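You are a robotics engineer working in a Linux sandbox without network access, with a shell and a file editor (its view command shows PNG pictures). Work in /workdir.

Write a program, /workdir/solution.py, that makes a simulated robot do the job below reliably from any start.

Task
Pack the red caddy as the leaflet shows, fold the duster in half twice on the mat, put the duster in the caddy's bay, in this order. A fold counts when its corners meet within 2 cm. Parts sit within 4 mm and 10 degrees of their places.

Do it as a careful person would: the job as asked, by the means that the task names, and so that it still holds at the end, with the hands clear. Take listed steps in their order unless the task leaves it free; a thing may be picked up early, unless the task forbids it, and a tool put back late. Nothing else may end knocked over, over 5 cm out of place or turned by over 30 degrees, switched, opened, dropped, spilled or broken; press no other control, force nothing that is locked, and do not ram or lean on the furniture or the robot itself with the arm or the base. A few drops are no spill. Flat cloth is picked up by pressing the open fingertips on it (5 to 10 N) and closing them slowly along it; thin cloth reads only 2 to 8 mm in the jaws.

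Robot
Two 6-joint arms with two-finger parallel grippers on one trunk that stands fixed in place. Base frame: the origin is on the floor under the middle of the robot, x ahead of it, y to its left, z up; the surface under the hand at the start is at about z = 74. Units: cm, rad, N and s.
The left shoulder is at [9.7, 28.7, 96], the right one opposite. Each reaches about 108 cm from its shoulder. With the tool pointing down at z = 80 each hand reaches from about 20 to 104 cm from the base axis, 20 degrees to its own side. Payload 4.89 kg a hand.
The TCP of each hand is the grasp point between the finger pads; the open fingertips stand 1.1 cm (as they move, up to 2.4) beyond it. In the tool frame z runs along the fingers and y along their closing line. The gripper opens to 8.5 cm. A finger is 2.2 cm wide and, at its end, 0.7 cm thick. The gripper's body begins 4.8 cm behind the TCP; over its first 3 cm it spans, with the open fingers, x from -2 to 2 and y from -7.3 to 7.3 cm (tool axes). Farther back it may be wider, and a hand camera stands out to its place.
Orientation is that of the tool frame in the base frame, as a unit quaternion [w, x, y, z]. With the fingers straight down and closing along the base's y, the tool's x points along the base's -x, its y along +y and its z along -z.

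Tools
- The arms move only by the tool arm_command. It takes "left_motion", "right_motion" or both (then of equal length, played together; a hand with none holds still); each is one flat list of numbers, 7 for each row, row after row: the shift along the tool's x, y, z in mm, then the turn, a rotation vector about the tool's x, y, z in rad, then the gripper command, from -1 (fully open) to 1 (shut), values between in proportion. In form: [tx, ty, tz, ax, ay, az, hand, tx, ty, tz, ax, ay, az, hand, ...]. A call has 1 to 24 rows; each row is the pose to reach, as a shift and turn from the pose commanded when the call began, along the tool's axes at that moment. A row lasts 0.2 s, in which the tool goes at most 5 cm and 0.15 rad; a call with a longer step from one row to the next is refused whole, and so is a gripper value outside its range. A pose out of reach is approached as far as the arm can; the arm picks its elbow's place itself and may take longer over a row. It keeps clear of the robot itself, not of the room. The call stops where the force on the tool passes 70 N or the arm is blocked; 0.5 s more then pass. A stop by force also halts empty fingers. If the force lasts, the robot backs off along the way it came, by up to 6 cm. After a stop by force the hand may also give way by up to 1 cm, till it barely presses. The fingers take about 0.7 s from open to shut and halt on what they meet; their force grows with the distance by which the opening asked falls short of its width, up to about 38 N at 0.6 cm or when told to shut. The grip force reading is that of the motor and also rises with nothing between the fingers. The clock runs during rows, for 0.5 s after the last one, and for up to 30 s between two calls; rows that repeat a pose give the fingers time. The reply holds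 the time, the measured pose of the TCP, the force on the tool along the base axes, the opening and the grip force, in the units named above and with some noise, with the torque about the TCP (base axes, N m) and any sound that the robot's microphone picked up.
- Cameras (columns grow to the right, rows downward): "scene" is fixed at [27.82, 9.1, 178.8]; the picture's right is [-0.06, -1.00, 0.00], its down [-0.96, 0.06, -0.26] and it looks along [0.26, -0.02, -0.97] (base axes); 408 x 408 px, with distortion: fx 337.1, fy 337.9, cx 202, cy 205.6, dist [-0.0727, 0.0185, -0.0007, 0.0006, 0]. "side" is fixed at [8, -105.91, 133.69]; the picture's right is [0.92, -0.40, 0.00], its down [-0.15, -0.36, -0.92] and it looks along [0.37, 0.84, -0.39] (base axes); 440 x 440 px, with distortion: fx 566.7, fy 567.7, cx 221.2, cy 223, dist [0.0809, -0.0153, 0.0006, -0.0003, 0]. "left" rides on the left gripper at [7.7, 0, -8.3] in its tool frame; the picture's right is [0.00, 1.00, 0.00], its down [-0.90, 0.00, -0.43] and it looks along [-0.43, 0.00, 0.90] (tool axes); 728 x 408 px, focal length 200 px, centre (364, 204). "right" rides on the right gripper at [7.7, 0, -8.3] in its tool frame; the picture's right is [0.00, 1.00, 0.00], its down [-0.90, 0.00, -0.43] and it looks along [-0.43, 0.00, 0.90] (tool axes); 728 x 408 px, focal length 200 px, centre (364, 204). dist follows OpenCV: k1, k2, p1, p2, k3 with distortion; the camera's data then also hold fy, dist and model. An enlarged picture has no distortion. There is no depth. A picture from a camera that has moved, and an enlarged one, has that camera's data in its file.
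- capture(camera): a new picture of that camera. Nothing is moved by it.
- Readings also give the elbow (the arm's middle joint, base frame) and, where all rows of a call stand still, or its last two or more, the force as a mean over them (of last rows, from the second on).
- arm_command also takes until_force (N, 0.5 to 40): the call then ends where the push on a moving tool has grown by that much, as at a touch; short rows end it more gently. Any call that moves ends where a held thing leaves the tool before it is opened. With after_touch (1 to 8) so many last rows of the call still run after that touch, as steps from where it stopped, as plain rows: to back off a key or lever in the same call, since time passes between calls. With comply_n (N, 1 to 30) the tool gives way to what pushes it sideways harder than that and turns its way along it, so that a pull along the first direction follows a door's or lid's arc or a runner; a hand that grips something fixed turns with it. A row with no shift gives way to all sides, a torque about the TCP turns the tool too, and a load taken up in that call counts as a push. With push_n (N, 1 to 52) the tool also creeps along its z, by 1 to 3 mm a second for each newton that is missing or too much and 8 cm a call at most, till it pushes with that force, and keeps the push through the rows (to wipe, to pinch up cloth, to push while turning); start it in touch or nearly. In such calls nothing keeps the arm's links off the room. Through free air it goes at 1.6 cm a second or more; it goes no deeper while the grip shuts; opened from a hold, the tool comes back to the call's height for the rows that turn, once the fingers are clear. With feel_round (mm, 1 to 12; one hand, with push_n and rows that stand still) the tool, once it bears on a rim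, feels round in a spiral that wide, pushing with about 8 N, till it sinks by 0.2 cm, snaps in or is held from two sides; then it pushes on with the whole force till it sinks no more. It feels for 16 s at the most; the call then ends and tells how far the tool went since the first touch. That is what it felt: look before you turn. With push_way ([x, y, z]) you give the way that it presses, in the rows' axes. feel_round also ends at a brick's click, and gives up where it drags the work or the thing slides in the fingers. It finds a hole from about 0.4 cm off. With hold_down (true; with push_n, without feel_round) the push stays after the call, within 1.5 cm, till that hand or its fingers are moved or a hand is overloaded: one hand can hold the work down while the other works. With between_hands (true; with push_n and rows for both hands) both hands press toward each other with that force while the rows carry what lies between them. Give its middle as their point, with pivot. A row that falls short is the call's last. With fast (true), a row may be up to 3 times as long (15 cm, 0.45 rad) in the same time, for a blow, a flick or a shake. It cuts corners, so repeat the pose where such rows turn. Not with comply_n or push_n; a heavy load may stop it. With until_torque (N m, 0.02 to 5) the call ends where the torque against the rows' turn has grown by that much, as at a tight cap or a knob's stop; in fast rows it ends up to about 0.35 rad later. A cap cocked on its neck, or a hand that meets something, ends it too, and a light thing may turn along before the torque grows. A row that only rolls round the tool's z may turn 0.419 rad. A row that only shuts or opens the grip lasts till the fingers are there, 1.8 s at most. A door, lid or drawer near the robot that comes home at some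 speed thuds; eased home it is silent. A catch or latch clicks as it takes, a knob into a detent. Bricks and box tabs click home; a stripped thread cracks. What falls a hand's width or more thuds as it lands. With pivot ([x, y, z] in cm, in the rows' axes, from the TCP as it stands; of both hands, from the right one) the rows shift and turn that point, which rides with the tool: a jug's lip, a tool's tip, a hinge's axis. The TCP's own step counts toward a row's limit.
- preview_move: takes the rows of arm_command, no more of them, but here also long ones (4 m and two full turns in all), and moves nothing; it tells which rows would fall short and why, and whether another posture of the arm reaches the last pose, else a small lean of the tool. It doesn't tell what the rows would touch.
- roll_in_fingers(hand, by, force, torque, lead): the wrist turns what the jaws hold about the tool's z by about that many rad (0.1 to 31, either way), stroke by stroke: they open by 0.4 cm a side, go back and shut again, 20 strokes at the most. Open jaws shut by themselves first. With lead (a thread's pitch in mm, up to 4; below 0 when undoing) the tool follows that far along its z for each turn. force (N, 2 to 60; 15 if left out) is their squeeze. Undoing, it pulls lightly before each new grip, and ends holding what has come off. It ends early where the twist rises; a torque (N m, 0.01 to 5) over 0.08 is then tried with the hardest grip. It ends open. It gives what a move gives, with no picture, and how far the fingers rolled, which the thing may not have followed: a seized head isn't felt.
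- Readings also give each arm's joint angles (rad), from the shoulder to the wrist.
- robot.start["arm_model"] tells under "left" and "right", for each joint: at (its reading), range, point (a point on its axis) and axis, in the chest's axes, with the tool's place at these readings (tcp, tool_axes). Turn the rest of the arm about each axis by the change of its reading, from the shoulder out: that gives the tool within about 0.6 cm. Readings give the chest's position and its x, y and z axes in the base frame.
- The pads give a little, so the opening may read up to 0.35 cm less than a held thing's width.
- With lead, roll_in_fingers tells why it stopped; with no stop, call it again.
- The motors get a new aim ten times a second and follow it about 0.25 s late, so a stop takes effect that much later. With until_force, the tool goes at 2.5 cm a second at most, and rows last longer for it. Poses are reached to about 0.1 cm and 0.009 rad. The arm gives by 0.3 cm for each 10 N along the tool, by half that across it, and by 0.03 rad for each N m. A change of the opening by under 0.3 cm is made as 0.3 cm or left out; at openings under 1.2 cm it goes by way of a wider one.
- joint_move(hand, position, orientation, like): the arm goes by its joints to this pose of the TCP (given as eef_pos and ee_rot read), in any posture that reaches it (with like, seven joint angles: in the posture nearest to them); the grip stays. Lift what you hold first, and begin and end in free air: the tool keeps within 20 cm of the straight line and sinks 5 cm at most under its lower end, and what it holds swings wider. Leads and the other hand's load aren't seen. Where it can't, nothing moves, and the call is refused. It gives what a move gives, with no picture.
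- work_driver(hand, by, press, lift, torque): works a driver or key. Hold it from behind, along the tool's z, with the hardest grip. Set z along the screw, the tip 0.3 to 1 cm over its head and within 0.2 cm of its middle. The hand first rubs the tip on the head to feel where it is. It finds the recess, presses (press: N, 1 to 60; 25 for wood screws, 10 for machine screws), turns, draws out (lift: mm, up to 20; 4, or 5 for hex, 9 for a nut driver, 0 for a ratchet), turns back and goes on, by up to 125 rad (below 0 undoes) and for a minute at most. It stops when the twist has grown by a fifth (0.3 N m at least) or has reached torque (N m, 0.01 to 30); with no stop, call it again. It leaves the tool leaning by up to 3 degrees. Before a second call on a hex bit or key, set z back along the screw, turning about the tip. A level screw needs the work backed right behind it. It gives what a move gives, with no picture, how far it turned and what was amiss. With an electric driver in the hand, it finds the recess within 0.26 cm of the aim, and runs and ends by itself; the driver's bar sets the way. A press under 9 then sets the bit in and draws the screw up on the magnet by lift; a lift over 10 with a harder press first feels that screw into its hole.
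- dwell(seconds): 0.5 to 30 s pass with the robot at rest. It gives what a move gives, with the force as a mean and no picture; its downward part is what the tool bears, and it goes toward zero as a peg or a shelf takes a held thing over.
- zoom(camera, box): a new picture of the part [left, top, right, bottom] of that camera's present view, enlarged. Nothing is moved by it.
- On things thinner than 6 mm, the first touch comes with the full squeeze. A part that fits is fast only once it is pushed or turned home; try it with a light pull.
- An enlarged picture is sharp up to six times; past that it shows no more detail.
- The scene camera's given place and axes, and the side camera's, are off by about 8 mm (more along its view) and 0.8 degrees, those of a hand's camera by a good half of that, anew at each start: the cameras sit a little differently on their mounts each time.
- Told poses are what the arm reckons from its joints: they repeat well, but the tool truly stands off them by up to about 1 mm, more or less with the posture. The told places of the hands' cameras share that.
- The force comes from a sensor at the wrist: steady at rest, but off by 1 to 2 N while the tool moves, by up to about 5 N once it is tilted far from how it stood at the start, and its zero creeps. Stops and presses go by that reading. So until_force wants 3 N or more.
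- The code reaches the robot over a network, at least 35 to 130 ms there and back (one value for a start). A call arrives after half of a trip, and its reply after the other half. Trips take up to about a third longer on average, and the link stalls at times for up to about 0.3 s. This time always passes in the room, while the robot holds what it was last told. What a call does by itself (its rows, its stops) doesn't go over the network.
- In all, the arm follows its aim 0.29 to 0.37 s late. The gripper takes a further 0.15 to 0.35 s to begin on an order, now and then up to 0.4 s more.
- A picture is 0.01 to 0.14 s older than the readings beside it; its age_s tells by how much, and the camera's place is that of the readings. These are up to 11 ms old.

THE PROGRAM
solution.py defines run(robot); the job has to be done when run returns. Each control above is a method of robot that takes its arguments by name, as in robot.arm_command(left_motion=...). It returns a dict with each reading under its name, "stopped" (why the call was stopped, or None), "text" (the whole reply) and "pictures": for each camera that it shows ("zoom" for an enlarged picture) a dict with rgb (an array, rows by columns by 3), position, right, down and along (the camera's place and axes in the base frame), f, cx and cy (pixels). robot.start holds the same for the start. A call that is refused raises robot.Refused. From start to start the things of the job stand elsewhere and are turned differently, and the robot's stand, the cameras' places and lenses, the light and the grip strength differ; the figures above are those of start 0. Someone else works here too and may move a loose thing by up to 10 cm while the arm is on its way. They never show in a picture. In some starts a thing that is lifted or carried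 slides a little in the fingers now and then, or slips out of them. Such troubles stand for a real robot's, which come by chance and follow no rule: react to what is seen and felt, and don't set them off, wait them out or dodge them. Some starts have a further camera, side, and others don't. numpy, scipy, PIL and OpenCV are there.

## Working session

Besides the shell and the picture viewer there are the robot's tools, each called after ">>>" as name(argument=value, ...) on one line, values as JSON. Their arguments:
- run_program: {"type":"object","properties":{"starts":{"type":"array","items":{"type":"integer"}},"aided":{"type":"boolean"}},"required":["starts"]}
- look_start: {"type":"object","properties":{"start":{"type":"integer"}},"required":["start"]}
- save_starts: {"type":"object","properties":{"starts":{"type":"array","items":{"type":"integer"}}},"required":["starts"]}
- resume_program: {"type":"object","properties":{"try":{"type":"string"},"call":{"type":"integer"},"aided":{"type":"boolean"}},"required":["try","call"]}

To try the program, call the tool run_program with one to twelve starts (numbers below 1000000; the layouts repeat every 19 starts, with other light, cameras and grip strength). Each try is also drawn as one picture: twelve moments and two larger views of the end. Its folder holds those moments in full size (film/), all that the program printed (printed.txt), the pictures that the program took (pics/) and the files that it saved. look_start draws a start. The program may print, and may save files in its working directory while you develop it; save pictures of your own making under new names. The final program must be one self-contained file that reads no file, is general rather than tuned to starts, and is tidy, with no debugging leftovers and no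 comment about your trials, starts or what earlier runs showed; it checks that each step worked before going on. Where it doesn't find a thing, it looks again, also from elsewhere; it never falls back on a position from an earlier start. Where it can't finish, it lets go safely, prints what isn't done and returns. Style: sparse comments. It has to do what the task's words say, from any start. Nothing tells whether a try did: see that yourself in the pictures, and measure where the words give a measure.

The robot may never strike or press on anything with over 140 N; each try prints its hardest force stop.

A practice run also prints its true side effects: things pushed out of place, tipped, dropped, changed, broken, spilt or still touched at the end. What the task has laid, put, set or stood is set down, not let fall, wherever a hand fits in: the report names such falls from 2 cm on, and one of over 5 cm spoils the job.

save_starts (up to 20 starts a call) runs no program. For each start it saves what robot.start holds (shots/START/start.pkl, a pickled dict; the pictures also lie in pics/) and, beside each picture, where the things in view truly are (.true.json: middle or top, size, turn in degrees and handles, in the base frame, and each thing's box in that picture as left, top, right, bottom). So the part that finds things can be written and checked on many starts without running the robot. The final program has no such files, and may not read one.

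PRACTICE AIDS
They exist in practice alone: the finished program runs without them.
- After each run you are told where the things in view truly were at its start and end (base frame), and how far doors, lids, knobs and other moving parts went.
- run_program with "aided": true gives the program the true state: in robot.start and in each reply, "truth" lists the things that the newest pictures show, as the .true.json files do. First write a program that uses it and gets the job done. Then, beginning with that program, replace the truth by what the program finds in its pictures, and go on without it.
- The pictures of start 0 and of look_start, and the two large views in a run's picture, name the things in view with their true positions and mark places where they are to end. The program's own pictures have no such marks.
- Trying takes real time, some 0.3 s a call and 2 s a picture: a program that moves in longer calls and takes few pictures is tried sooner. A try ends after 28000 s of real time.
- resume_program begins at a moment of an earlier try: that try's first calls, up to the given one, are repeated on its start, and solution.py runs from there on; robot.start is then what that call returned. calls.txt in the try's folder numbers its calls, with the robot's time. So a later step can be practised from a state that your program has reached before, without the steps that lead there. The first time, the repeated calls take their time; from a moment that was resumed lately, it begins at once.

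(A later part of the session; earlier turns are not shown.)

View /workdir/w/a.png

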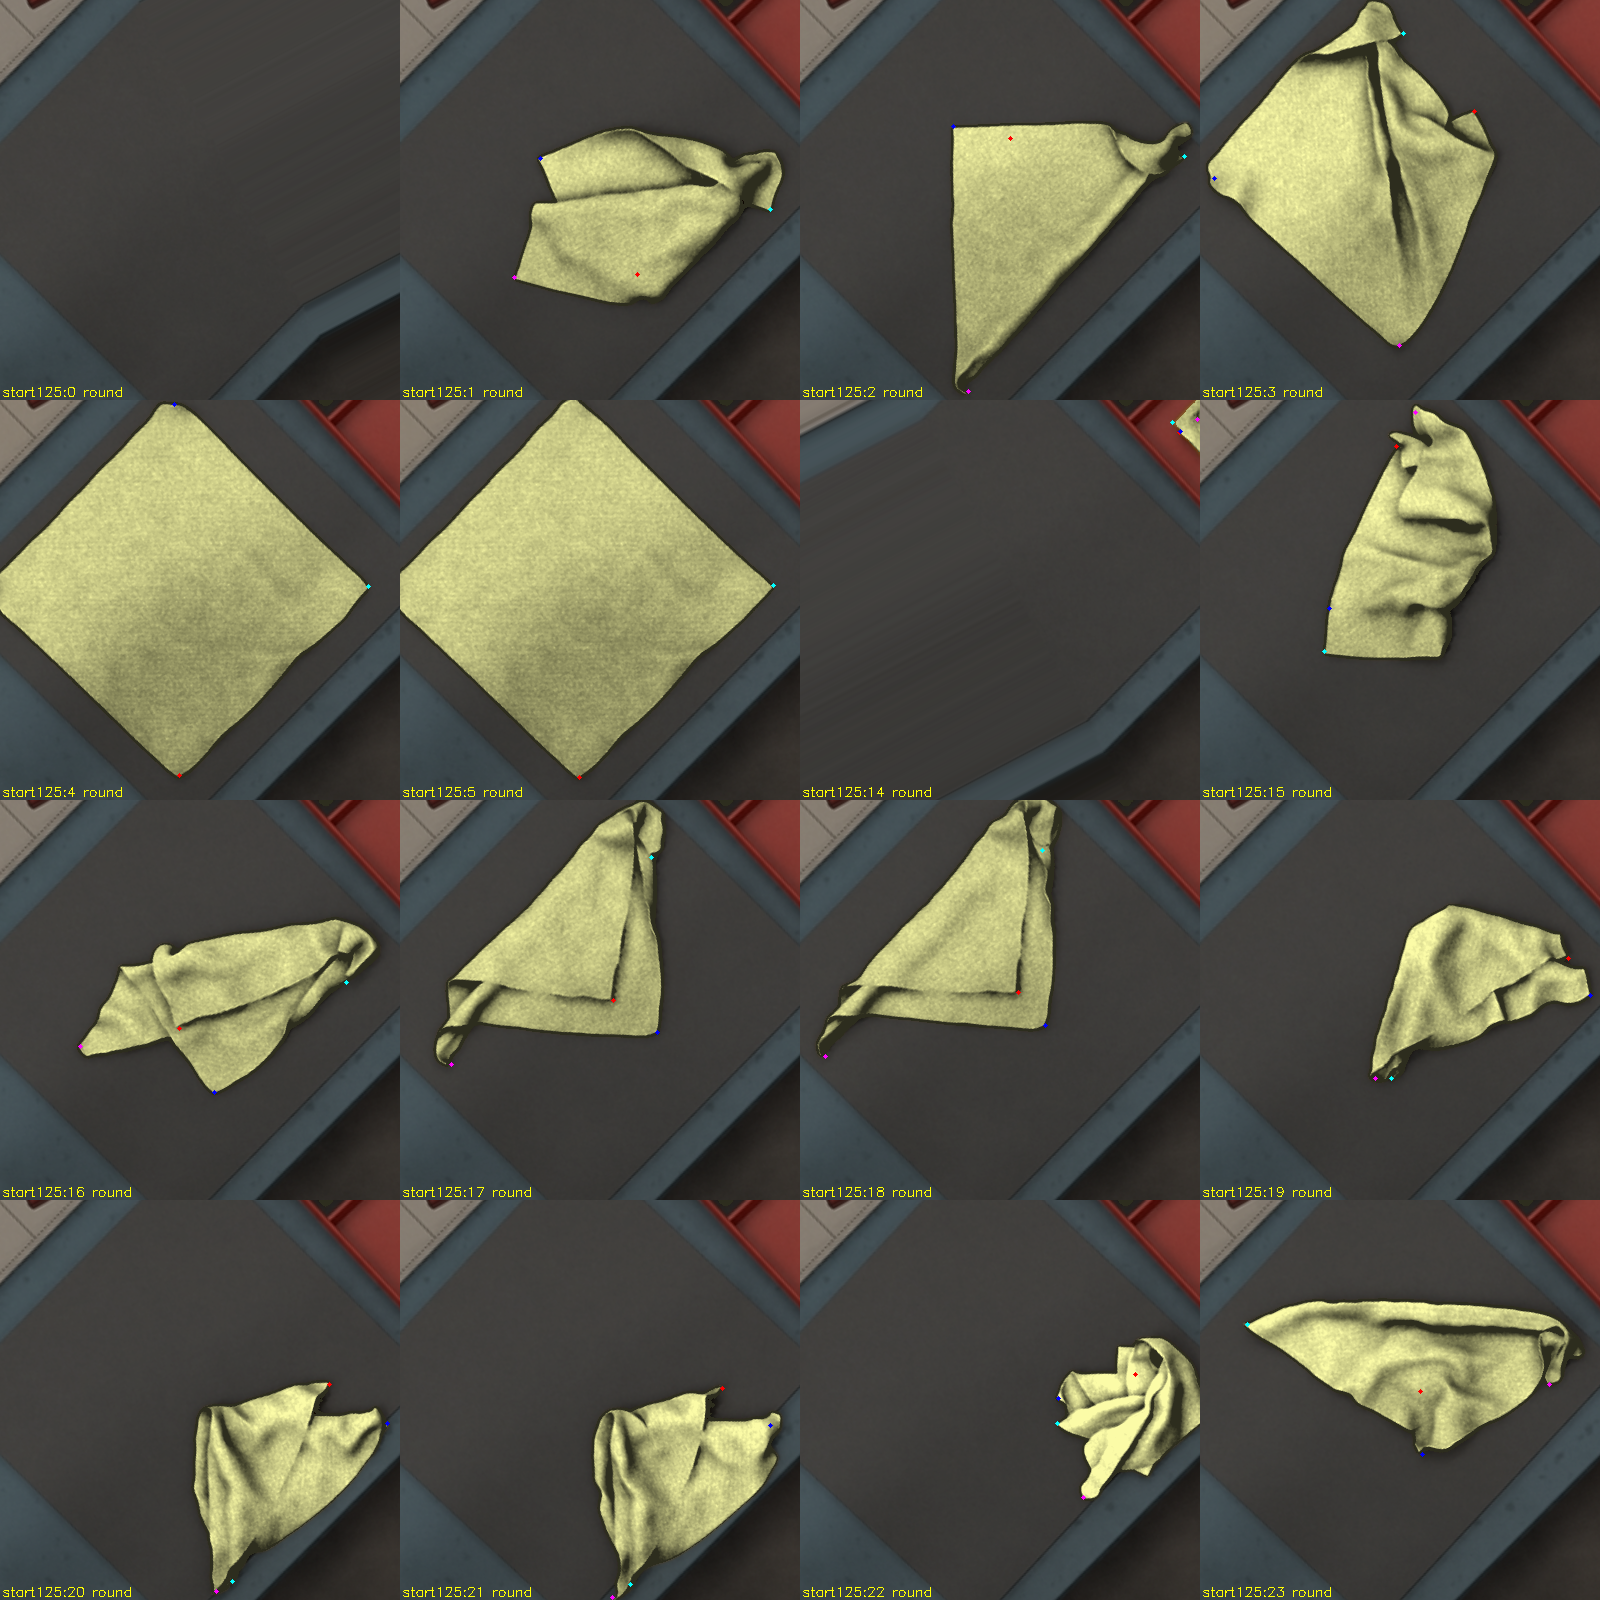

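```bash
cd /workdir; wc -l src/*.py; cat src/fold.py
```

```text
   286 src/cloth.py
   331 src/cloth_old.py
    68 src/dbg.py
    16 src/e1.py
    37 src/e10.py
    47 src/e11.py
    26 src/e12.py
    35 src/e13.py
    26 src/e14.py
    19 src/e15.py
    21 src/e16.py
    49 src/e17.py
    63 src/e18.py
    25 src/e19.py
    25 src/e2.py
    23 src/e20.py
    22 src/e21.py
    56 src/e22.py
    40 src/e23.py
    32 src/e24.py
    72 src/e25.py
    26 src/e26.py
    30 src/e27.py
    64 src/e28.py
    57 src/e29.py
    21 src/e3.py
     9 src/e30.py
    15 src/e31.py
    48 src/e32.py
    38 src/e33.py
    12 src/e34.py
    10 src/e35.py
     8 src/e36.py
    26 src/e37.py
    55 src/e38.py
    28 src/e39.py
    14 src/e4.py
    19 src/e5.py
    25 src/e6.py
    15 src/e7.py
    62 src/e8.py
    51 src/e9.py
   106 src/edges.py
    29 src/exp1.py
    27 src/exp10.py
    29 src/exp11.py
    48 src/exp12.py
    17 src/exp13.py
    83 src/exp14.py
    51 src/exp2.py
    24 src/exp3.py
    38 src/exp4.py
    42 src/exp5.py
    27 src/exp6.py
    30 src/exp7.py
    61 src/exp8.py
    53 src/exp9.py
   100 src/explib.py
    32 src/explib2.py
    33 src/explib3.py
    20 src/explib4.py
    38 src/explib5.py
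   339 src/fold.py
   105 src/job.py
    81 src/mat.py
   233 src/motion.py
   132 src/outline.py
   396 src/pack.py
    14 src/pack0.py
   172 src/things.py
   153 src/things_old.py
   117 src/view.py
  4582 total


RIM = 0.9
# Seconds on the robot's clock: for the whole job, for one more attempt from a heap, and for folding and stowing alone.
PATIENCE, ATTEMPT, FOLDING = 2400, 400, 150


class Duster:
    """Spreads the duster, folds it twice and puts it away."""

    def __init__(self, job):
        self.job, self.rig, self.hands = job, job.rig, ClothHands(job)
        self.site, self.arms = self.hands.site, self.hands.arms
        self.rig.soft_work, self.held = True, None
        self.first_way = flat(0.75 * np.pi)
        self.second_way = leftward(self.first_way)

    def time_left(self):
        return PATIENCE - self.rig.reply['clock']

    def silhouette(self, view):
        blobs = cv2.findContours(yellow(view.rgb), cv2.RETR_EXTERNAL, cv2.CHAIN_APPROX_NONE)[0]
        outlines = [Outline(view.on_level(blob[:, 0], CLOTH_LEVEL + 0.2)[:, :2], view) for blob in blobs
                    if cv2.contourArea(blob) > 150 and in_picture(view, blob[:, 0], 1).all()]
        return max((outline for outline in outlines if 70 < outline.area < 950 and norm(outline.centre - self.site[:2]) < 62),
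                   key=lambda outline: outline.area, default=None)

    def look(self, near=None):
        self.hands.park()
        scene = self.job.scene
        outline = self.silhouette(scene.close_up(block(self.site if near is None else near, (24, 24), TABLE, TABLE)))
        for view in () if outline else self.job.sightings():
            rough = self.silhouette(view)
            if rough:
                self.hands.park()
                return self.silhouette(scene.close_up(block(rough.centre, (24, 24), TABLE, TABLE))) or rough
        if not outline:
            raise Failed('the duster was not found')
        return outline

    def look_closely(self, near=None):
        outline = self.look(near)
        around = outline.centre + 1.3 * (outline.points - outline.centre)
        return self.silhouette(self.job.scene.close_up(np.insert(around, 2, CLOTH_LEVEL, axis=1))) or outline

    def unevenness(self, outline):
        """How far the sides and how far the tips are from those of the duster lying flat, in cm."""
        q = outline.quadrangle(self.site[2])
        sides = np.linalg.norm(q - np.roll(q, 1, 0), axis=1)
        border = np.array([np.linspace(a, b, 10, endpoint=False) for a, b in zip(q, np.roll(q, 1, 0))])
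        gaps = np.linalg.norm(border[:, :, None] - outline.points, axis=-1).min(-1)
        log(f'   sides {sides.round(1)} gaps {gaps[:, 0].round(1)} {gaps[:, 2:9].max():.1f} skew {norm(q[0] - q[2]) - norm(q[1] - q[3]):.1f}')  #DBG
        skew = abs(norm(q[0] - q[2]) - norm(q[1] - q[3]))
        return max(0.7 * (DUSTER_SIDE - sides.min()), gaps[:, 2:9].max(), 0.45 * skew), (gaps[:, 0] * [1, 0.6, 0.6, 1]).max()

    def iron(self, outline, unroll):
        """Draws the corners out square. A tip tucked under is rolled out by shifting the whole duster away from it."""
        middle, ahead, _ = outline.frame(self.site[2])
        q, outs = outline.quadrangle(self.site[2]), [flat(bearing(ahead) + np.pi / 4 + k * np.pi / 2) for k in range(4)]
        tips = [outline.leaves(corner - 5 * out, out) for corner, out in zip(q, outs)]
        gaps = [(corner - tip) @ out for corner, tip, out in zip(q, tips, outs)]
        missing = [max(0, DUSTER_SIDE / np.sqrt(2) - (tip - middle) @ out) for tip, out in zip(tips, outs)]

        def stroke(pair, plan):
            self.hands.iron({arm: (Spot(tips[k] - inset * outs[k], bearing(-outs[k])), tips[k] + (run - inset) * outs[k], press)
                             for arm, k in zip(self.arms, (pair, pair + 2)) for inset, run, press in [plan(k)]})

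        worst = int(np.argmax(gaps))
        shift = 2 * gaps[worst] + 0.5
        if unroll and gaps[worst] > 0.7 and outside(local(self.job.mat, q - shift * outs[worst]), MAT_SIZE).max() < 3:
            log('   unroll', worst, gaps[worst])  #DBG
            return stroke(worst % 2, lambda k: (gaps[k] + 0.65, -shift, 0.0) if k == worst else (2.5, shift + 0.4, 0.1))
        for pair in sorted((0, 1), key=lambda k: sum(missing[k::2])):
            if max(missing[pair::2]) >= min(0.6, max(missing)):
                stroke(pair, lambda k: (1.3, 1.3 + missing[k], 0.0))

    def best_edge(self, outline):
        """The two cleanest corners that lie an edge apart."""
        def flaw(k):
            was_held = self.held is not None and (outline.point(k) - outline.centre) @ unit(self.held - outline.centre) > 4
            return (abs(outline.corner(k)[0] - np.pi / 2) * 4 + 2 * was_held
                    + max(0, 14 - min(outline.straight(k, 1), outline.straight(k, -1))) / 5)

        flaws = {k: flaw(k) for k in outline.tips()}
        edges = {(a, b): outline.point(a) - outline.point(b) for a, b in product(flaws, flaws) if a < b}
        costs = {(a, b): flaws[a] + flaws[b] + abs(norm(edge) - DUSTER_SIDE) / 2 + abs(unit(edge) @ flat(self.site[2] / 2))
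                 for (a, b), edge in edges.items() if norm(edge) > 18}
        return min(costs, key=costs.get, default=None)

    def next_step(self, outline, last):
        """Names the step that leads on from a heap by way of a kite and a triangle to a square."""
        first, second = (outline.point(k) for k in outline.ends())
        apex = outline.point(outline.apex())
        if outside(local(self.job.mat, outline.centre), MAT_SIZE) > -4 or outside(local(self.job.caddy, outline.points), CADDY_SIZE).min() < -1.5:
            return 'fetch'
        if last == 'fold' and outline.area < 470:
            return 'peel'
        if outline.area > 470 and self.best_edge(outline):
            return 'edge'
        if norm(first - second) < (27 if last == 'fetch' else 24):
            return 'tip'
        wide = abs((apex - first) @ leftward(unit(second - first))) > 15
        return 'triangle' if wide and min(norm(apex - first), norm(apex - second)) > 21.5 else 'kite'

    def open_further(self, outline, step):
        """Does such a step; gives the place where the held part was laid."""
        hands, ends = self.hands, sorted(outline.ends(), key=lambda k: outline.corner(k)[0])
        if step == 'edge':
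            return hands.lay_by_two([outline.spot(k).pinches(AT_CORNER) for k in self.best_edge(outline)], outline.centre)
        if step == 'triangle':
            return self.open_triangle(outline.spot(outline.apex(), 6), outline.point(ends[0]))
        if step == 'kite':
            return hands.lay_by_two([outline.spot(k).pinches(AT_TIP) for k in ends], outline.centre)
        if step == 'tip':
            end = ends[0] if self.held is None else max(ends, key=lambda k: norm(outline.point(k) - self.held))
            return hands.lay_by_one(outline.spot(end), AT_TIP, outline.centre)
        if step == 'peel':
            corner = outline.point(outline.nearest(outline.quadrangle(bearing(self.first_way))[2]))
            return hands.lay_by_one(Spot(corner, bearing(self.first_way + self.second_way)), ON_TOP, outline.centre)
        spots = [Spot(point, bearing(outline.centre - point)) for point in outline.points[::4]]
        spots = [spot for spot in spots if hands.is_free(spot.point + 2.5 * flat(spot.inward), 4.6)]
        if not spots:
            raise Failed('the duster lies where it cannot be taken')
        wanted = self.site[:2] if step == 'fetch' else outline.point(outline.apex())
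        spot = min(spots, key=lambda spot: norm(spot.point - wanted))
        return hands.lay_by_one(spot, AT_HEAP if step == 'fetch' else (*ON_TOP, *AT_TIP), outline.centre)

    def open_triangle(self, apex, end):
        """Slides the upper of the two corners at the apex out beyond the lower one, and takes it with one end."""
        out = -flat(apex.inward)
        self.hands.slide({self.hands.arm_for(apex.point): (apex.point - 5 * out, 5.5 * out)})
        outline = self.look()
        corner = int((outline.points @ out).argmax())
        self.job.show(f'   slid {(outline.point(corner) - apex.point) @ out:.1f}')  #DBG
        end = min(outline.ends(), key=lambda k: norm(outline.point(k) - end))
        return self.hands.lay_by_two([outline.spot(corner).pinches(AT_CORNER), outline.spot(end).pinches((ALONG, *AT_TIP))], outline.centre)

    def spread_out(self, near=None):
        """Gives the outline once the duster lies flat on the mat; it is looked for at `near`, or else lies there badly folded."""
        steps, ironed, self.held = ['fold' if near is None else 'heap'], 0, None
        while True:
            outline = self.look(near)
            self.job.keep('round', outline.view, outline=outline.points)  #DBG
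            self.job.show(f'round {len(steps)} area {outline.area:.0f}')  #DBG
            on_mat = outside(local(self.job.mat, outline.centre), MAT_SIZE) < -8
            bent, blunt = self.unevenness(outline) if outline.area > 640 and on_mat else (np.inf, np.inf)
            if max(bent, blunt) < (0.7 + 0.07 * ironed if self.time_left() > FOLDING else 4):
                return outline
            if self.time_left() < FOLDING:
                raise Failed('the duster could not be spread out')
            if ironed < 3 and bent < 3.0 - 0.6 * ironed:
                log('  iron', round(bent, 1), round(blunt, 1))  #DBG
                self.iron(outline, ironed == 1)
                ironed += 1
                continue
            if max(bent, blunt - 0.3) < 0.7 + 0.15 * steps.count('edge'):
                return outline
            step = self.next_step(outline, steps[-1])
            repeats = {'edge': 4, 'tip': 3}.get(step, 2)
            if steps[-repeats:] == [step] * repeats:
                step = 'flank'
            log('  ' + step)  #DBG
            steps, ironed = steps + [step], 0
            self.held = self.open_further(outline, step)
            near = outline.centre if self.held is None else None

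    def fold_once(self, outline):
        """Gathers a ridge at both ends of the middle line and lays the duster down doubled along it, the upper half a little short."""
        middle, ahead, across = outline.frame(self.site[2])
        middle = middle + 0.65 * RIM * ahead
        hands, swing = self.hands, wrap(bearing(self.first_way) - np.pi / 2 - bearing(across))
        aims = {arm: hands.aim(arm, outline.leaves(middle, arm.side * across) - arm.side * 1.4 * across,
                               bearing(across) + np.pi / 2, 5.6, arm.side * across, swing) for arm in self.arms}
        if not all(aims.values()):
            return False
        hands.touch(aims)
        hands.gather(self.arms, 0.25, 12, 2)
        return hands.lay_doubled(self.first_way, swing, self.site[:2] + 2 * self.first_way)

    def even_hems(self):
        """Slides the upper half until it leaves an even rim of the lower half bare; gives the strip's outline, or None."""
        for attempt in range(6):
            strip = self.look_closely()
            q, (middle, way, onward) = strip.quadrangle(bearing(self.first_way)), strip.frame(bearing(self.first_way))
            self.job.keep('strip', strip.view, names=self.job.names, outline=strip.points)  #DBG
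            if not (360 < strip.area < 470 and 25.5 < norm(q[0] + q[1] - q[2] - q[3]) / 2 < 30.5):
                self.job.show(f'  STRIP bad {strip.area:.0f}')  #DBG
                return None
            bare = top_layer_inset(strip.view, q[1], q[2], CLOTH_LEVEL + 0.3)
            if not bare.any():
                widths = [norm(strip.leaves(middle + x * onward, way) - strip.leaves(middle + x * onward, -way)) for x in (9.3, 0, -9.3)]
                bare = np.minimum(0, DUSTER_SIDE - 2 * np.array(widths))
            self.job.show(f'  STRIP {strip.area:.0f} bare {bare.round(1)}')  #DBG
            excess = bare - RIM
            if np.abs(excess[::2]).max() < 0.3 + 0.06 * attempt and abs(excess[1]) < 0.25 + 0.03 * attempt:
                return strip
            mean, slope, strokes = (excess.sum() + excess[1]) / 4, (excess[0] - excess[2]) / 18.6, {}
            for arm in self.arms:
                x = -arm.side * 10.0
                pull = mean + slope * x
                from_crease = 10.5 if pull > -0.2 else 5.0
                point = strip.leaves(middle + x * onward, way) - (from_crease - max(0, pull) / 2) * way
                strokes[arm] = point, 1.1 * (-pull * way - slope * from_crease * onward)
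            self.hands.slide(strokes)
        return None

    def hem_seen(self, hem, way):
        """The outermost edge near this point, as the right hand's camera sees it."""
        view = self.job.hand_camera.close_up(block(hem, (4, 4), CLOTH_LEVEL, CLOTH_LEVEL))
        self.job.keep('hem', view)  #DBG
        steps = np.arange(-3, 3, 0.05)
        points = hem + np.linspace(-3, 3, 9)[:, None, None] * leftward(way) + steps[:, None] * way
        seen = sample(yellow(view.rgb), view.project(np.insert(points, 2, CLOTH_LEVEL, axis=-1)))
        return hem + way * np.percentile(steps[seen.argmax(1)], 70)

    def fold_again(self, strip):
        """The same across the strip. Fingers gather only what they touch, so one hand leans onto the bare rim."""
        hands, (left, right) = self.hands, self.arms
        middle, way, onward = strip.frame(bearing(self.first_way))
        hem, crease = (strip.leaves(middle - 0.3 * onward, side * way) for side in (-1, 1))

        INSET, SPAN = self.job.variant

        def aim(arm, edge, inset, lean):
            return hands.aim(arm, edge - arm.side * way * inset, bearing(onward), SPAN, arm.side * way, lean=lean)

        aims = {left: aim(left, crease, 1.6, 0.35), right: aim(right, hem, INSET, 0.4)}
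        if not all(aims.values()):
            return False
        hands.hover(aims, 8)
        hands.hover(aims, 3)
        aims[right] = aim(right, self.hem_seen(hem, way), INSET, 0.4) or aims[right]
        hands.touch(aims, 3)
        log('   landed', [(round(a.pos[2] - aims[a]['pos'][2], 2), a.read('contact_force').tolist()) for a in self.arms])  #DBG
        hands.gather(self.arms, 0.25, 12, 2, SPAN / 2 * onward)
        log('   forces', [a.read('contact_force').tolist() for a in self.arms])  #DBG
        self.job.keep('ends', self.job.hand_camera.whole())  #DBG
        self.job.show(f'  gathered {[a.opening for a in self.arms]}')  #DBG
        return hands.lay_doubled(onward, 0, self.site[:2] + 5 * onward)

    def top_tip(self, packet, way):
        """The outermost corner on the packet's open sides, and how far inside it the top layer's tip lies."""
        q, level = packet.quadrangle(bearing(way)), self.hands.level(packet.centre) + 0.7
        hem, end = top_layer_inset(packet.view, q[1], q[2], level), top_layer_inset(packet.view, q[2], q[3], level)
        _, way, onward = packet.frame(bearing(way))
        near = packet.points[np.linalg.norm(packet.points - q[2], axis=1) < 6]
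        corner = q[2] if len(near) == 0 else (near @ way).min() * way + (near @ onward).min() * onward
        log('   insets', hem.round(1), end.round(1), 'size', np.ptp(packet.points @ way).round(1), np.ptp(packet.points @ onward).round(1))  #DBG
        return corner, max(0, 1.25 * hem[2] - 0.25 * hem[0]) * way + max(0, 1.25 * end[0] - 0.25 * end[2]) * onward

    def corner_gap(self, packet, way):
        """How far apart the four corners lie, judged by the top tip and by the packet's excess size."""
        self.job.keep('packet', packet.view, names=self.job.names, outline=packet.points, way=way)  #DBG
        if not 165 < packet.area < 240:
            return np.inf
        excess = np.sqrt(np.prod(cv2.minAreaRect(packet.points.astype(np.float32))[1])) - DUSTER_SIDE / 2
        gap = norm(self.top_tip(packet, way)[1])
        self.job.show(f'  PACKET {packet.area:.0f} gap {gap:.1f} excess {excess:.2f}')  #DBG
        return max(gap, 2.7 * excess)

    def even_corners(self):
        """Draws the top layer's tip out toward the others where it falls short."""
        for attempt in range(3):
            packet = self.look_closely()
            if attempt == 2 or not 1.5 < self.corner_gap(packet, self.first_way) < 3.5:
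                break
            corner, gap = self.top_tip(packet, self.first_way)
            if norm(gap) < 1.5:
                break
            inward = unit(self.first_way + self.second_way)
            self.hands.slide({self.rig.left: (corner + gap + 2 * inward, -unit(gap) * min(2.0, norm(gap) - 0.6))}, 0.06)
        return packet

    def put_in_bay(self, outline, high=4.2):
        """Draws the folded duster by its second crease over the rim, low enough for it to stay flat."""
        hands, arm, caddy = self.hands, self.rig.right, self.job.caddy
        middle, way, _ = outline.frame(bearing(self.second_way))
        bay, inward = place(caddy, BAY_PLACE), flat(caddy[2] - np.pi / 2)
        swing = wrap(bearing(inward) - bearing(way))
        aim = hands.aim(arm, outline.leaves(middle, way) - 2.3 * way, bearing(way), 6.0, swing=swing)
        if aim is None:
            return False
        aim['rot'] = turn(np.cross(UP, at(way, 0)) * 0.06) @ aim['rot']
        hands.touch({arm: aim})
        hands.gather([arm], count=7, shift=-2.6 * way)
        log('   carry', arm.opening)  #DBG
        if not hands.holding([arm]):
            hands.release([arm])
            return False
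        start, rot = hands.tip(arm)[:2], arm.rot
        knots = np.array([start, start + 6 * way, bay - 14 * inward, bay - 6 * inward])

        def leg(xy, height, share=1.0):
            return dict(**arm.leaning(at(xy, CLOTH_LEVEL + height), turn(UP * swing * share) @ rot), step=1.5)

        curve = [leg([(1 - t) ** 3, 3 * t * (1 - t) ** 2, 3 * t * t * (1 - t), t ** 3] @ knots, min(high, 1.5 + 5 * t), t)
                 for t in np.linspace(0, 1, 9)[1:]]
        landing = [leg(bay + along * inward, height) for along, height in ((0, high), (3, high - 1), (4.5, 1.5), (3, 0.6))]
        arm.follow(leg(start + way, 1.5, 0), *curve, *landing)
        hands.release([arm])
        return True

    def fold(self, near):
        """Gives the outline of the duster folded twice, or None."""
        outline = self.spread_out(near)
        self.job.name_corners(self, outline)  #DBG
        if not self.fold_once(outline):
            return None
        strip = self.even_hems() or (self.time_left() < ATTEMPT and self.look_closely())
        return self.even_corners() if strip and self.fold_again(strip) else None

    def seen_in_bay(self):
        """The duster's outline if it lies within the bay."""
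        job = self.job
        job.stand_aside(self.rig.right)
        job.follow_caddy()
        packet = self.silhouette(job.scene.close_up(place(job.caddy, block(BAY_PLACE, (12, 12), TABLE, TABLE + RIM_TOP))))
        log('  in bay', packet and outside(local(job.caddy, packet.points) - BAY_PLACE, BAY_SIZE).max())  #DBG
        return packet if packet and outside(local(job.caddy, packet.points) - BAY_PLACE, BAY_SIZE).max() < 1 else None

    def fold_and_stow(self):
        """Begins afresh whenever a fold or the stowing has come out badly, as long as there is time for it."""
        near = place(self.job.mat, (10, 30))
        while self.time_left() > FOLDING:
            packet, near = self.fold(near), None
            allowed = np.interp(self.time_left(), (ATTEMPT, 6 * ATTEMPT), (2.2, 1.7))
            gap = self.corner_gap(packet, self.first_way) if packet else np.inf
            if not packet or (gap > allowed and self.time_left() > ATTEMPT):
                continue
            self.job.follow_caddy()
            if not (self.put_in_bay(packet) or self.put_in_bay(self.look_closely())):
                continue
            packet, near = self.seen_in_bay(), place(self.job.caddy, BAY_PLACE)
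            if self.job.frame: self.job.frame = (near, flat(self.job.caddy[2] + np.pi / 2), flat(self.job.caddy[2]), self.job.names)  #DBG
            if packet and max(gap, self.corner_gap(packet, -flat(self.job.caddy[2]))) <= allowed:
                return
            if packet and self.time_left() < ATTEMPT:
                raise Failed('it lies folded in the bay, but its corners seem to be over 2 cm apart')
        raise Failed('no neat fold came about in time')
```

```bash
cd /workdir; cat src/cloth.py; cat w/build.sh
```

```text
# Ways to pinch: turn of the closing line from the tip's bisector, opening, and how far inside. A tip shut in the jaws stays crimped.
ALONG, ACROSS, BROAD, WIDE = (0.0, 3.2, 1.1), (np.pi / 2, 4.2, 1.8), (np.pi / 2, 5.5, 2.8), (0.0, 5.5, 2.2)
ON_TOP = (np.pi / 2, 6.0, 4.2), (0.0, 6.0, 5.2)
AT_TIP, AT_HEAP = (ACROSS, BROAD, *ON_TOP), (BROAD, *ON_TOP, WIDE)
AT_CORNER = ALONG, (np.pi / 2, 3.4, 1.1), WIDE, BROAD
EMPTY = 0.125


class ClothHands:
    """Pinching, sliding and laying cloth."""

    def __init__(self, job):
        self.job, self.rig = job, job.rig
        self.arms = self.rig.left, self.rig.right
        nearer = np.clip(local(job.mat, (55, job.mat[1])), (-1.8, -3.3), (0, 3.3))
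        self.site = np.r_[place(job.mat, nearer), job.mat[2]]

    def park(self, arms=None):
        """Takes the hands out of the scene camera's view; where the arms block each other, the nearer hand sidesteps first."""
        for attempt in range(4):
            legs = {}
            for arm in arms or self.arms:
                spot = np.array([min(self.site[0] - 8, 58), self.site[1] + arm.side * 40, 99])
                high = arm.within_reach(at(arm.pos, max(arm.pos[2], 90)), arm.rot)
                aside, roll = high + (spot - high) * [0.2, 0.6, 0.6], arm.roll(arm.pos, arm.rot)
                eased = tool_down(arm.radial(aside) - np.clip(roll, -2.2, 2.2)) if abs(roll) > 2.2 else None
                legs[arm] = [dict(pos=high, width=max(arm.width, 2.4)), dict(pos=aside, rot=eased),
                             dict(pos=spot, rot=tool_down(arm.radial(spot) - np.clip(roll, -1.6, 1.6)))]
            if not self.rig.together({arm: leg for arm, leg in legs.items() if norm(leg[-1]['pos'] - arm.pos) > 1} or legs):
                return
            log('   PARK blocked', [a.pos.round(1) for a in self.arms], self.rig.reply['text'][:200])  #DBG
            near, far = sorted(self.arms, key=lambda arm: arm.pos[0])
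            if attempt == 1:
                near.move(near.pos + at(6 * unit((near.pos - far.pos)[:2]), -1), step=1.5)
            near.move(near.within_reach(near.pos + [2, 12 * near.side, 0], near.rot), step=2)

    def level(self, point):
        if outside(local(self.job.caddy, point), CADDY_SIZE) < 0:
            return TABLE + BAY_FLOOR
        return CLOTH_LEVEL if outside(local(self.job.mat, point), MAT_SIZE) < 0.8 else TABLE

    def is_free(self, point, room):
        """Whether fingers that need this much room keep off the caddy's walls and parts."""
        point = local(self.job.caddy, point)
        return outside(point, CADDY_SIZE) > room or outside(point - BAY_PLACE, BAY_SIZE) < -room

    @staticmethod
    def tip(arm):
        return arm.pos + arm.rot[:, 2] * tip_length(0)

    @staticmethod
    def holding(arms):
        return all(arm.opening > EMPTY for arm in arms)

    def room(self, poses, obstacles=None):
        """How far the hand stays from the packed parts and the leaflet."""
        points = np.vstack([pos + hand_points(round(width)) @ rot.T for pos, rot, width in poses])
        return room_left(points, obstacles or self.job.packer.obstacles(None, caddy=False))

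    def carrying(self, arm, tip, rot):
        """The pose that holds the fingertips at `tip`, leaned for reach and away from the tall parts in the caddy."""
        for lean in np.arange(0, 0.41, 0.1):
            pose = arm.leaning(tip, turn(-heading(self.site[2]) * lean) @ rot)
            if self.room([(pose['pos'], pose['rot'], 3)], self.job.packer.parts_around()) > 2.5:
                break
        return pose

    def aim(self, arm, point, closing, width, away=None, swing=0.0, lean=0.0, strokes=()):
        """Pose that sets both fingertips round the point, with reach and room for the strokes; the camera goes toward `away` if it can."""
        def strain(rot):
            roll = arm.roll(at(point, 77), rot)
            return max(0, abs(roll) - 2.7, abs(roll - swing) - 2.6)

        def cost(rot):
            return 10 * strain(rot) + 0.2 * abs(arm.roll(at(point, 77), rot)) - (0 if away is None else rot[:2, 0] @ unit(away))

        first, second = sorted((tool_down(closing + side * np.pi / 2) for side in (1, -1)), key=cost)
        for upright, more in product((first,) if strain(second) else (first, second), sorted(np.arange(-0.6, 0.61, 0.05), key=abs)):
            axis = upright[:, 1] * (np.sign(np.cross(UP, at(away, 0)) @ upright[:, 1]) if lean else 1)
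            rot = turn(axis * (lean + more)) @ upright
            pos = at(point, self.level(point) + 1.1 * abs(rot[2, 0])) - rot[:, 2] * tip_length(width)
            places = [pos + at(shift, 0) for shift in ((0, 0), *strokes)]
            if (min(arm.slack(p + height * UP, rot) for p in places for height in (0, 3)) > 0.7
                    and self.room([(p, rot, width) for p in places]) > 0.9):
                return dict(pos=pos, rot=rot, width=width)
        return None

    def hover(self, aims, high):
        def legs(arm, aim, least):
            goal = arm.within_reach(aim['pos'] + high * UP, aim['rot'], 0.7)
            return [dict(pos=arm.within_reach(at(arm.pos, max(arm.pos[2], aim['pos'][2] + 3, least)), arm.rot, 0.3)),
                    {**aim, 'pos': arm.within_reach(at(goal, max(goal[2], least)), aim['rot'], 0.7)}, dict(pos=goal)]

        if min(self.room(arm.path(*legs(arm, aim, 0)), self.job.packer.parts_around()) for arm, aim in aims.items()) > 1.5:
            self.rig.together({arm: legs(arm, aim, 0)[:2] for arm, aim in aims.items()})
        else:
            self.rig.together({arm: legs(arm, aim, TABLE + 17) for arm, aim in aims.items()})

    def touch(self, aims, high=8.0):
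        self.hover(aims, high)
        self.rig.together({arm: [dict(pos=aim['pos'] + 1.5 * UP, step=3)] for arm, aim in aims.items()})
        self.land(aims)

    def land(self, aims):
        for (arm, aim), force in product(aims.items(), (3, 6)):
            if force == 3 or arm.pos[2] - aim['pos'][2] > 0.6:
                arm.move(aim['pos'] - 0.7 * UP, step=0.3, until_force=force)

    def draw(self, shifts, lift=4.0):
        """Presses by the downward part of each shift, slides by the rest and lifts."""
        self.rig.together({arm: [dict(pos=arm.pos + shift * UP), dict(pos=arm.pos + shift, step=0.55), dict(count=2),
                                 dict(pos=arm.pos + at(shift, lift), step=1.5)] for arm, shift in shifts.items()})

    def gather(self, arms, press=0.3, count=6, lag=0, shift=(0, 0)):
        """Presses the open fingertips down and shuts them along the cloth; the hand rises `lag` rows after them as they lengthen."""
        shares = np.clip(np.arange(-lag, count + lag + 1) / count, 0, 1)
        self.rig.play({arm: [(arm.pos + at(np.multiply(shift, late), -press)
                              - arm.rot[:, 2] * (tip_length(arm.width * (1 - late)) - tip_length(arm.width)), arm.rot, arm.width * (1 - share))
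                             for late, share in zip(shares, shares[lag:])] for arm in arms})

    def release(self, arms, width=3.0):
        self.rig.together({arm: [dict(width=width), dict(pos=arm.pos - 4 * arm.rot[:, 2], step=1.5),
                                 dict(pos=arm.within_reach(arm.pos - 4 * arm.rot[:, 2] + 4 * UP, arm.rot))] for arm in arms})

    def pinch(self, arm, pinches, away=None, swing=0.0):
        for point, closing, width in pinches:
            aim = self.aim(arm, point, closing, width, away, swing)
            if aim is None or not self.is_free(point, width / 2 + 1.3):
                continue
            self.touch({arm: aim}, 3.5 if norm(self.tip(arm)[:2] - point) < 4 else 9)
            self.gather([arm], count=2)
            arm.move(arm.pos + 2.5 * UP, step=1.3)
            log(f'   pinch {arm.name} {width} w {arm.opening} {self.job.rel(arm)}')  #DBG
            if self.holding([arm]):
                return True
        arm.move(width=3.0, hold=1)
        return False

    def pinch_two(self, pinches):
        """Pinches two spots, one with each hand; gives the hands' axes at the pinch, or None."""
        points = [choices[0][0] for choices in pinches]

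        def cost(arms):
            apart = sum(arm.side * point for arm, point in zip(arms, points))
            facing = bearing(apart) - np.pi / 2
            poses = {arm: (at(point, 77), tool_down(facing - arm.side * np.pi / 2)) for arm, point in zip(arms, points)}
            return (abs(wrap(facing - self.site[2] / 2)) + 0.3 * max(0, 7 - self.rig.clearance(*(poses[arm] for arm in self.arms)))
                    + 0.2 * sum(max(0, 1 - arm.slack(*pose)) for arm, pose in poses.items()))

        first, second = min((self.arms, self.arms[::-1]), key=cost)
        apart = first.side * (points[0] - points[1])
        swing = wrap(self.site[2] - bearing(apart) + np.pi / 2)
        if not self.pinch(first, pinches[0], first.side * apart, swing):
            return None
        upright, lean = {first: first.rot}, np.clip((24 - norm(apart)) / 20, 0, 0.75)
        if lean > 0.05:
            first.move(**first.leaning(self.tip(first), turn(np.cross(UP, at(first.side * unit(apart), 0)) * lean) @ first.rot))
        if not self.pinch(second, pinches[1], second.side * apart, swing):
            first.move(first.pos - 1.8 * UP, step=1)
            return self.release([first])
        upright[second] = second.rot
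        return {arm: turn(UP * (bearing(rot[:, 1]) - np.pi / 2)) @ tool_down(0) for arm, rot in upright.items()}

    def lay_by_two(self, pinches, centre):
        """Hangs the cloth taut between both hands, shakes it out and draws it onto the mat; gives the place of the held edge."""
        upright = self.pinch_two(pinches)
        if not upright:
            return None
        left, right = (self.tip(arm)[:2] for arm in self.arms)
        middle, gap, facing = (left + right) / 2, max(norm(left - right), 21), bearing(left - right) - np.pi / 2
        way = -1 if (centre - middle) @ flat(facing) > 0 else 1
        swing, top = wrap(self.site[2] - facing), DUSTER_SIDE + 2

        def stage(xy, height, gap, share=1.0, **pace):
            side = heading(facing + swing * share + np.pi / 2) * gap / 2
            return {arm: dict(**self.carrying(arm, at(xy, CLOTH_LEVEL + height) + arm.side * side, turn(UP * swing * share) @ upright[arm]), **pace)
                    for arm in self.arms}

        def go(stages, **options):
            return self.rig.together({arm: [s[arm] for s in stages] for arm in self.arms}, **options)

        def along(distance):
            return place(self.site, [way * distance, np.interp(distance, (-12, 4), (3, 0))])

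        lifted, start = middle + 0.7 * (centre - middle), along(-17)
        stages = [stage(lifted, share * top, gap, 0, step=3) for share in (0.7, 1)]
        stages += [stage(lifted + (start - lifted) * t, top, gap, t) for t in np.linspace(0, 1, 2 + int(abs(swing) / 0.3))[1:]]
        go(stages + stages[-1:] * 2)
        go([stage(start, top, 33.5, step=0.4)], until_force=3)
        gap = norm(self.tip(self.arms[0]) - self.tip(self.arms[1])) - 0.8
        log(f'   taut {gap:.1f} way {way} {[a.opening for a in self.arms]}')  #DBG
        diagonal = gap > 29
        go([stage(start, top, gap)])
        if self.holding(self.arms):
            go([stage(along(s - 16), top + 2, gap, step=14) for s in (-3, -3, 7, 7, -3, -3, 7, 7, 0, 0, 0, 0, 0)], fast=True)
        if not self.holding(self.arms):
            log('   LOST')  #DBG
            empty, other = sorted(self.arms, key=lambda arm: arm.opening)
            empty.move(width=3.0, hold=2)
            self.park([empty])
            return self.draw_out(other, self.tip(other))
        landing = (((-12, 17, 3), (4, 5, 3), (9, 2.5, 2), (8.5, 0.7, 1)) if diagonal else
                   ((-17, top - 2.5, 2.5), (-7, top - 7, 2.5), (7.7, 8, 3), (14.2, 2.5, 2), (14.2, 0.7, 1)))
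        go([stage(along(distance), height, gap, step=step) for distance, height, step in landing])
        self.release(self.arms)
        return along(landing[-1][0])

    def arm_for(self, point):
        return max(self.arms, key=lambda arm: min(2, arm.slack(at(point, 78), tool_down(0))) + 0.02 * arm.side * (local(self.site, point)[1] + 10))

    def lay_by_one(self, spot, ways, centre):
        arm = self.arm_for(spot.point)
        return self.draw_out(arm, centre) if self.pinch(arm, spot.pinches(ways)) else None

    def draw_out(self, arm, centre):
        """Hangs the cloth from one hand and draws it out across the mat; gives the place of the held end."""
        start, end = place(self.site, [10 * arm.side, 22]), place(self.site, [-9 * arm.side, -13])
        way, rot = unit(end - start), tool_down(bearing(arm.rot[:, 1]) - np.pi / 2)
        swing = np.clip(arm.roll(at(start, 110), rot), -2.2, 2.2) - arm.roll(at(start, 110), rot)
        arm.follow(dict(**arm.leaning(at(centre, 100), rot), step=3), *(
            dict(**self.carrying(arm, at(xy, CLOTH_LEVEL + height), turn(-UP * swing) @ rot), step=step, count=count) for xy, height, step, count in
            ((start, 39, 4, 1), (start, 39, 4, 3), (start + 7 * way, 32, 2.5, 1), (end - 8 * way, 7, 3, 1), (end + way, 3, 2, 1), (end, 0.8, 1, 1))))
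        self.release([arm])
        return end

    def lay_doubled(self, way, swing, centre, drop=11.3):
        """Lifts the ridge that both hands hold until its two halves hang, and draws them out flat behind it."""
        self.rig.together({arm: [dict(count=2)] for arm in self.arms})
        log('   ridge', [a.opening for a in self.arms])  #DBG
        if not self.holding(self.arms):
            self.release(self.arms)
            return False
        tips, rots = {arm: self.tip(arm)[:2] for arm in self.arms}, {arm: arm.rot for arm in self.arms}
        middle, over = sum(tips.values()) / 2, np.cross(UP, at(way, 0))

        def go(*stages):
            legs = {arm: [] for arm in self.arms}
            for (xy, height, share, tilt, step), arm in product(stages, self.arms):
                spin = turn(UP * swing * share)
                tip = at(xy, CLOTH_LEVEL + height) + spin @ at(tips[arm] - middle, 0)
                legs[arm].append(dict(**arm.leaning(tip, turn(over * tilt) @ spin @ rots[arm], 1.0), step=step))
            self.rig.together(legs)

        end = centre + (drop / 2 - 1) * way
        start = end - 22 * way
        go((middle, drop + 5, 0, 0, 1.5), *((middle + (start - middle) * t, drop + 5, t, 0, 2.5) for t in (0.5, 1, 1, 1)))
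        self.job.show('   hang')  #DBG
        go(*((end - back * way, height, 1, tilt, 1.2) for back, height, tilt in
             ((22, drop + 1, 0), (12, drop - 2, 0.25), (6, drop / 2 + 0.4, 0.45), (0, 1.6, 0.7))))
        held = self.holding(self.arms)
        self.job.show(f'   laid {[a.opening for a in self.arms]}')  #DBG
        self.release(self.arms, 2.4)
        return held

    def iron(self, strokes):
        """Comes down on tips from outside, which uncurls them, and draws the fingertips to their goals; strokes holds a Spot, a goal and a press for each arm."""
        aims, outs = {}, {arm: -flat(stroke[0].inward) for arm, stroke in strokes.items()}
        for arm, (spot, goal, _) in strokes.items():
            aim = self.aim(arm, spot.point, spot.inward, 0.0, outs[arm], strokes=[goal - spot.point, 1.5 * outs[arm]])
            if aim and self.is_free(goal, 1.8):
                aims[arm] = aim
        if len(aims) == 2 and self.rig.clearance(*((aims[arm]['pos'], aims[arm]['rot']) for arm in self.arms)) < 3:
            for arm in self.arms:
                self.park()
                self.iron({arm: strokes[arm]})
        elif aims:
            above = {arm: aim['pos'] + at(2 * outs[arm], 0) for arm, aim in aims.items()}
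            self.hover({arm: {**aim, 'pos': above[arm]} for arm, aim in aims.items()}, 5)
            self.rig.together({arm: [dict(pos=above[arm] + 2.5 * UP, step=2), dict(pos=aim['pos'] + 0.6 * UP, step=0.8)] for arm, aim in aims.items()})
            self.land(aims)
            self.draw({arm: at(strokes[arm][1] - strokes[arm][0].point, -strokes[arm][2]) for arm in aims})

    def slide(self, strokes, press=0.08):
        """Presses fingertips on the top layer and slides it; strokes holds a point and a shift for each arm."""
        aims = {}
        for arm, (point, shift) in strokes.items():
            options = (self.aim(arm, point, bearing(arm.rot[:, 1]) + angle, 0.0, arm.rot[:2, 0], strokes=[shift])
                       for angle in (0, 0.6, -0.6, 1.2, -1.2))
            aim = next(filter(None, options), None)
            if aim:
                aims[arm] = aim
        if aims:
            self.touch(aims, 6)
            self.draw({arm: at(strokes[arm][1], -press) for arm in aims})
cd /workdir; cat src/motion.py src/view.py src/edges.py src/things.py src/mat.py src/pack.py src/outline.py src/cloth.py src/fold.py src/job.py "$@" > solution.py; python -c "import solution"
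```

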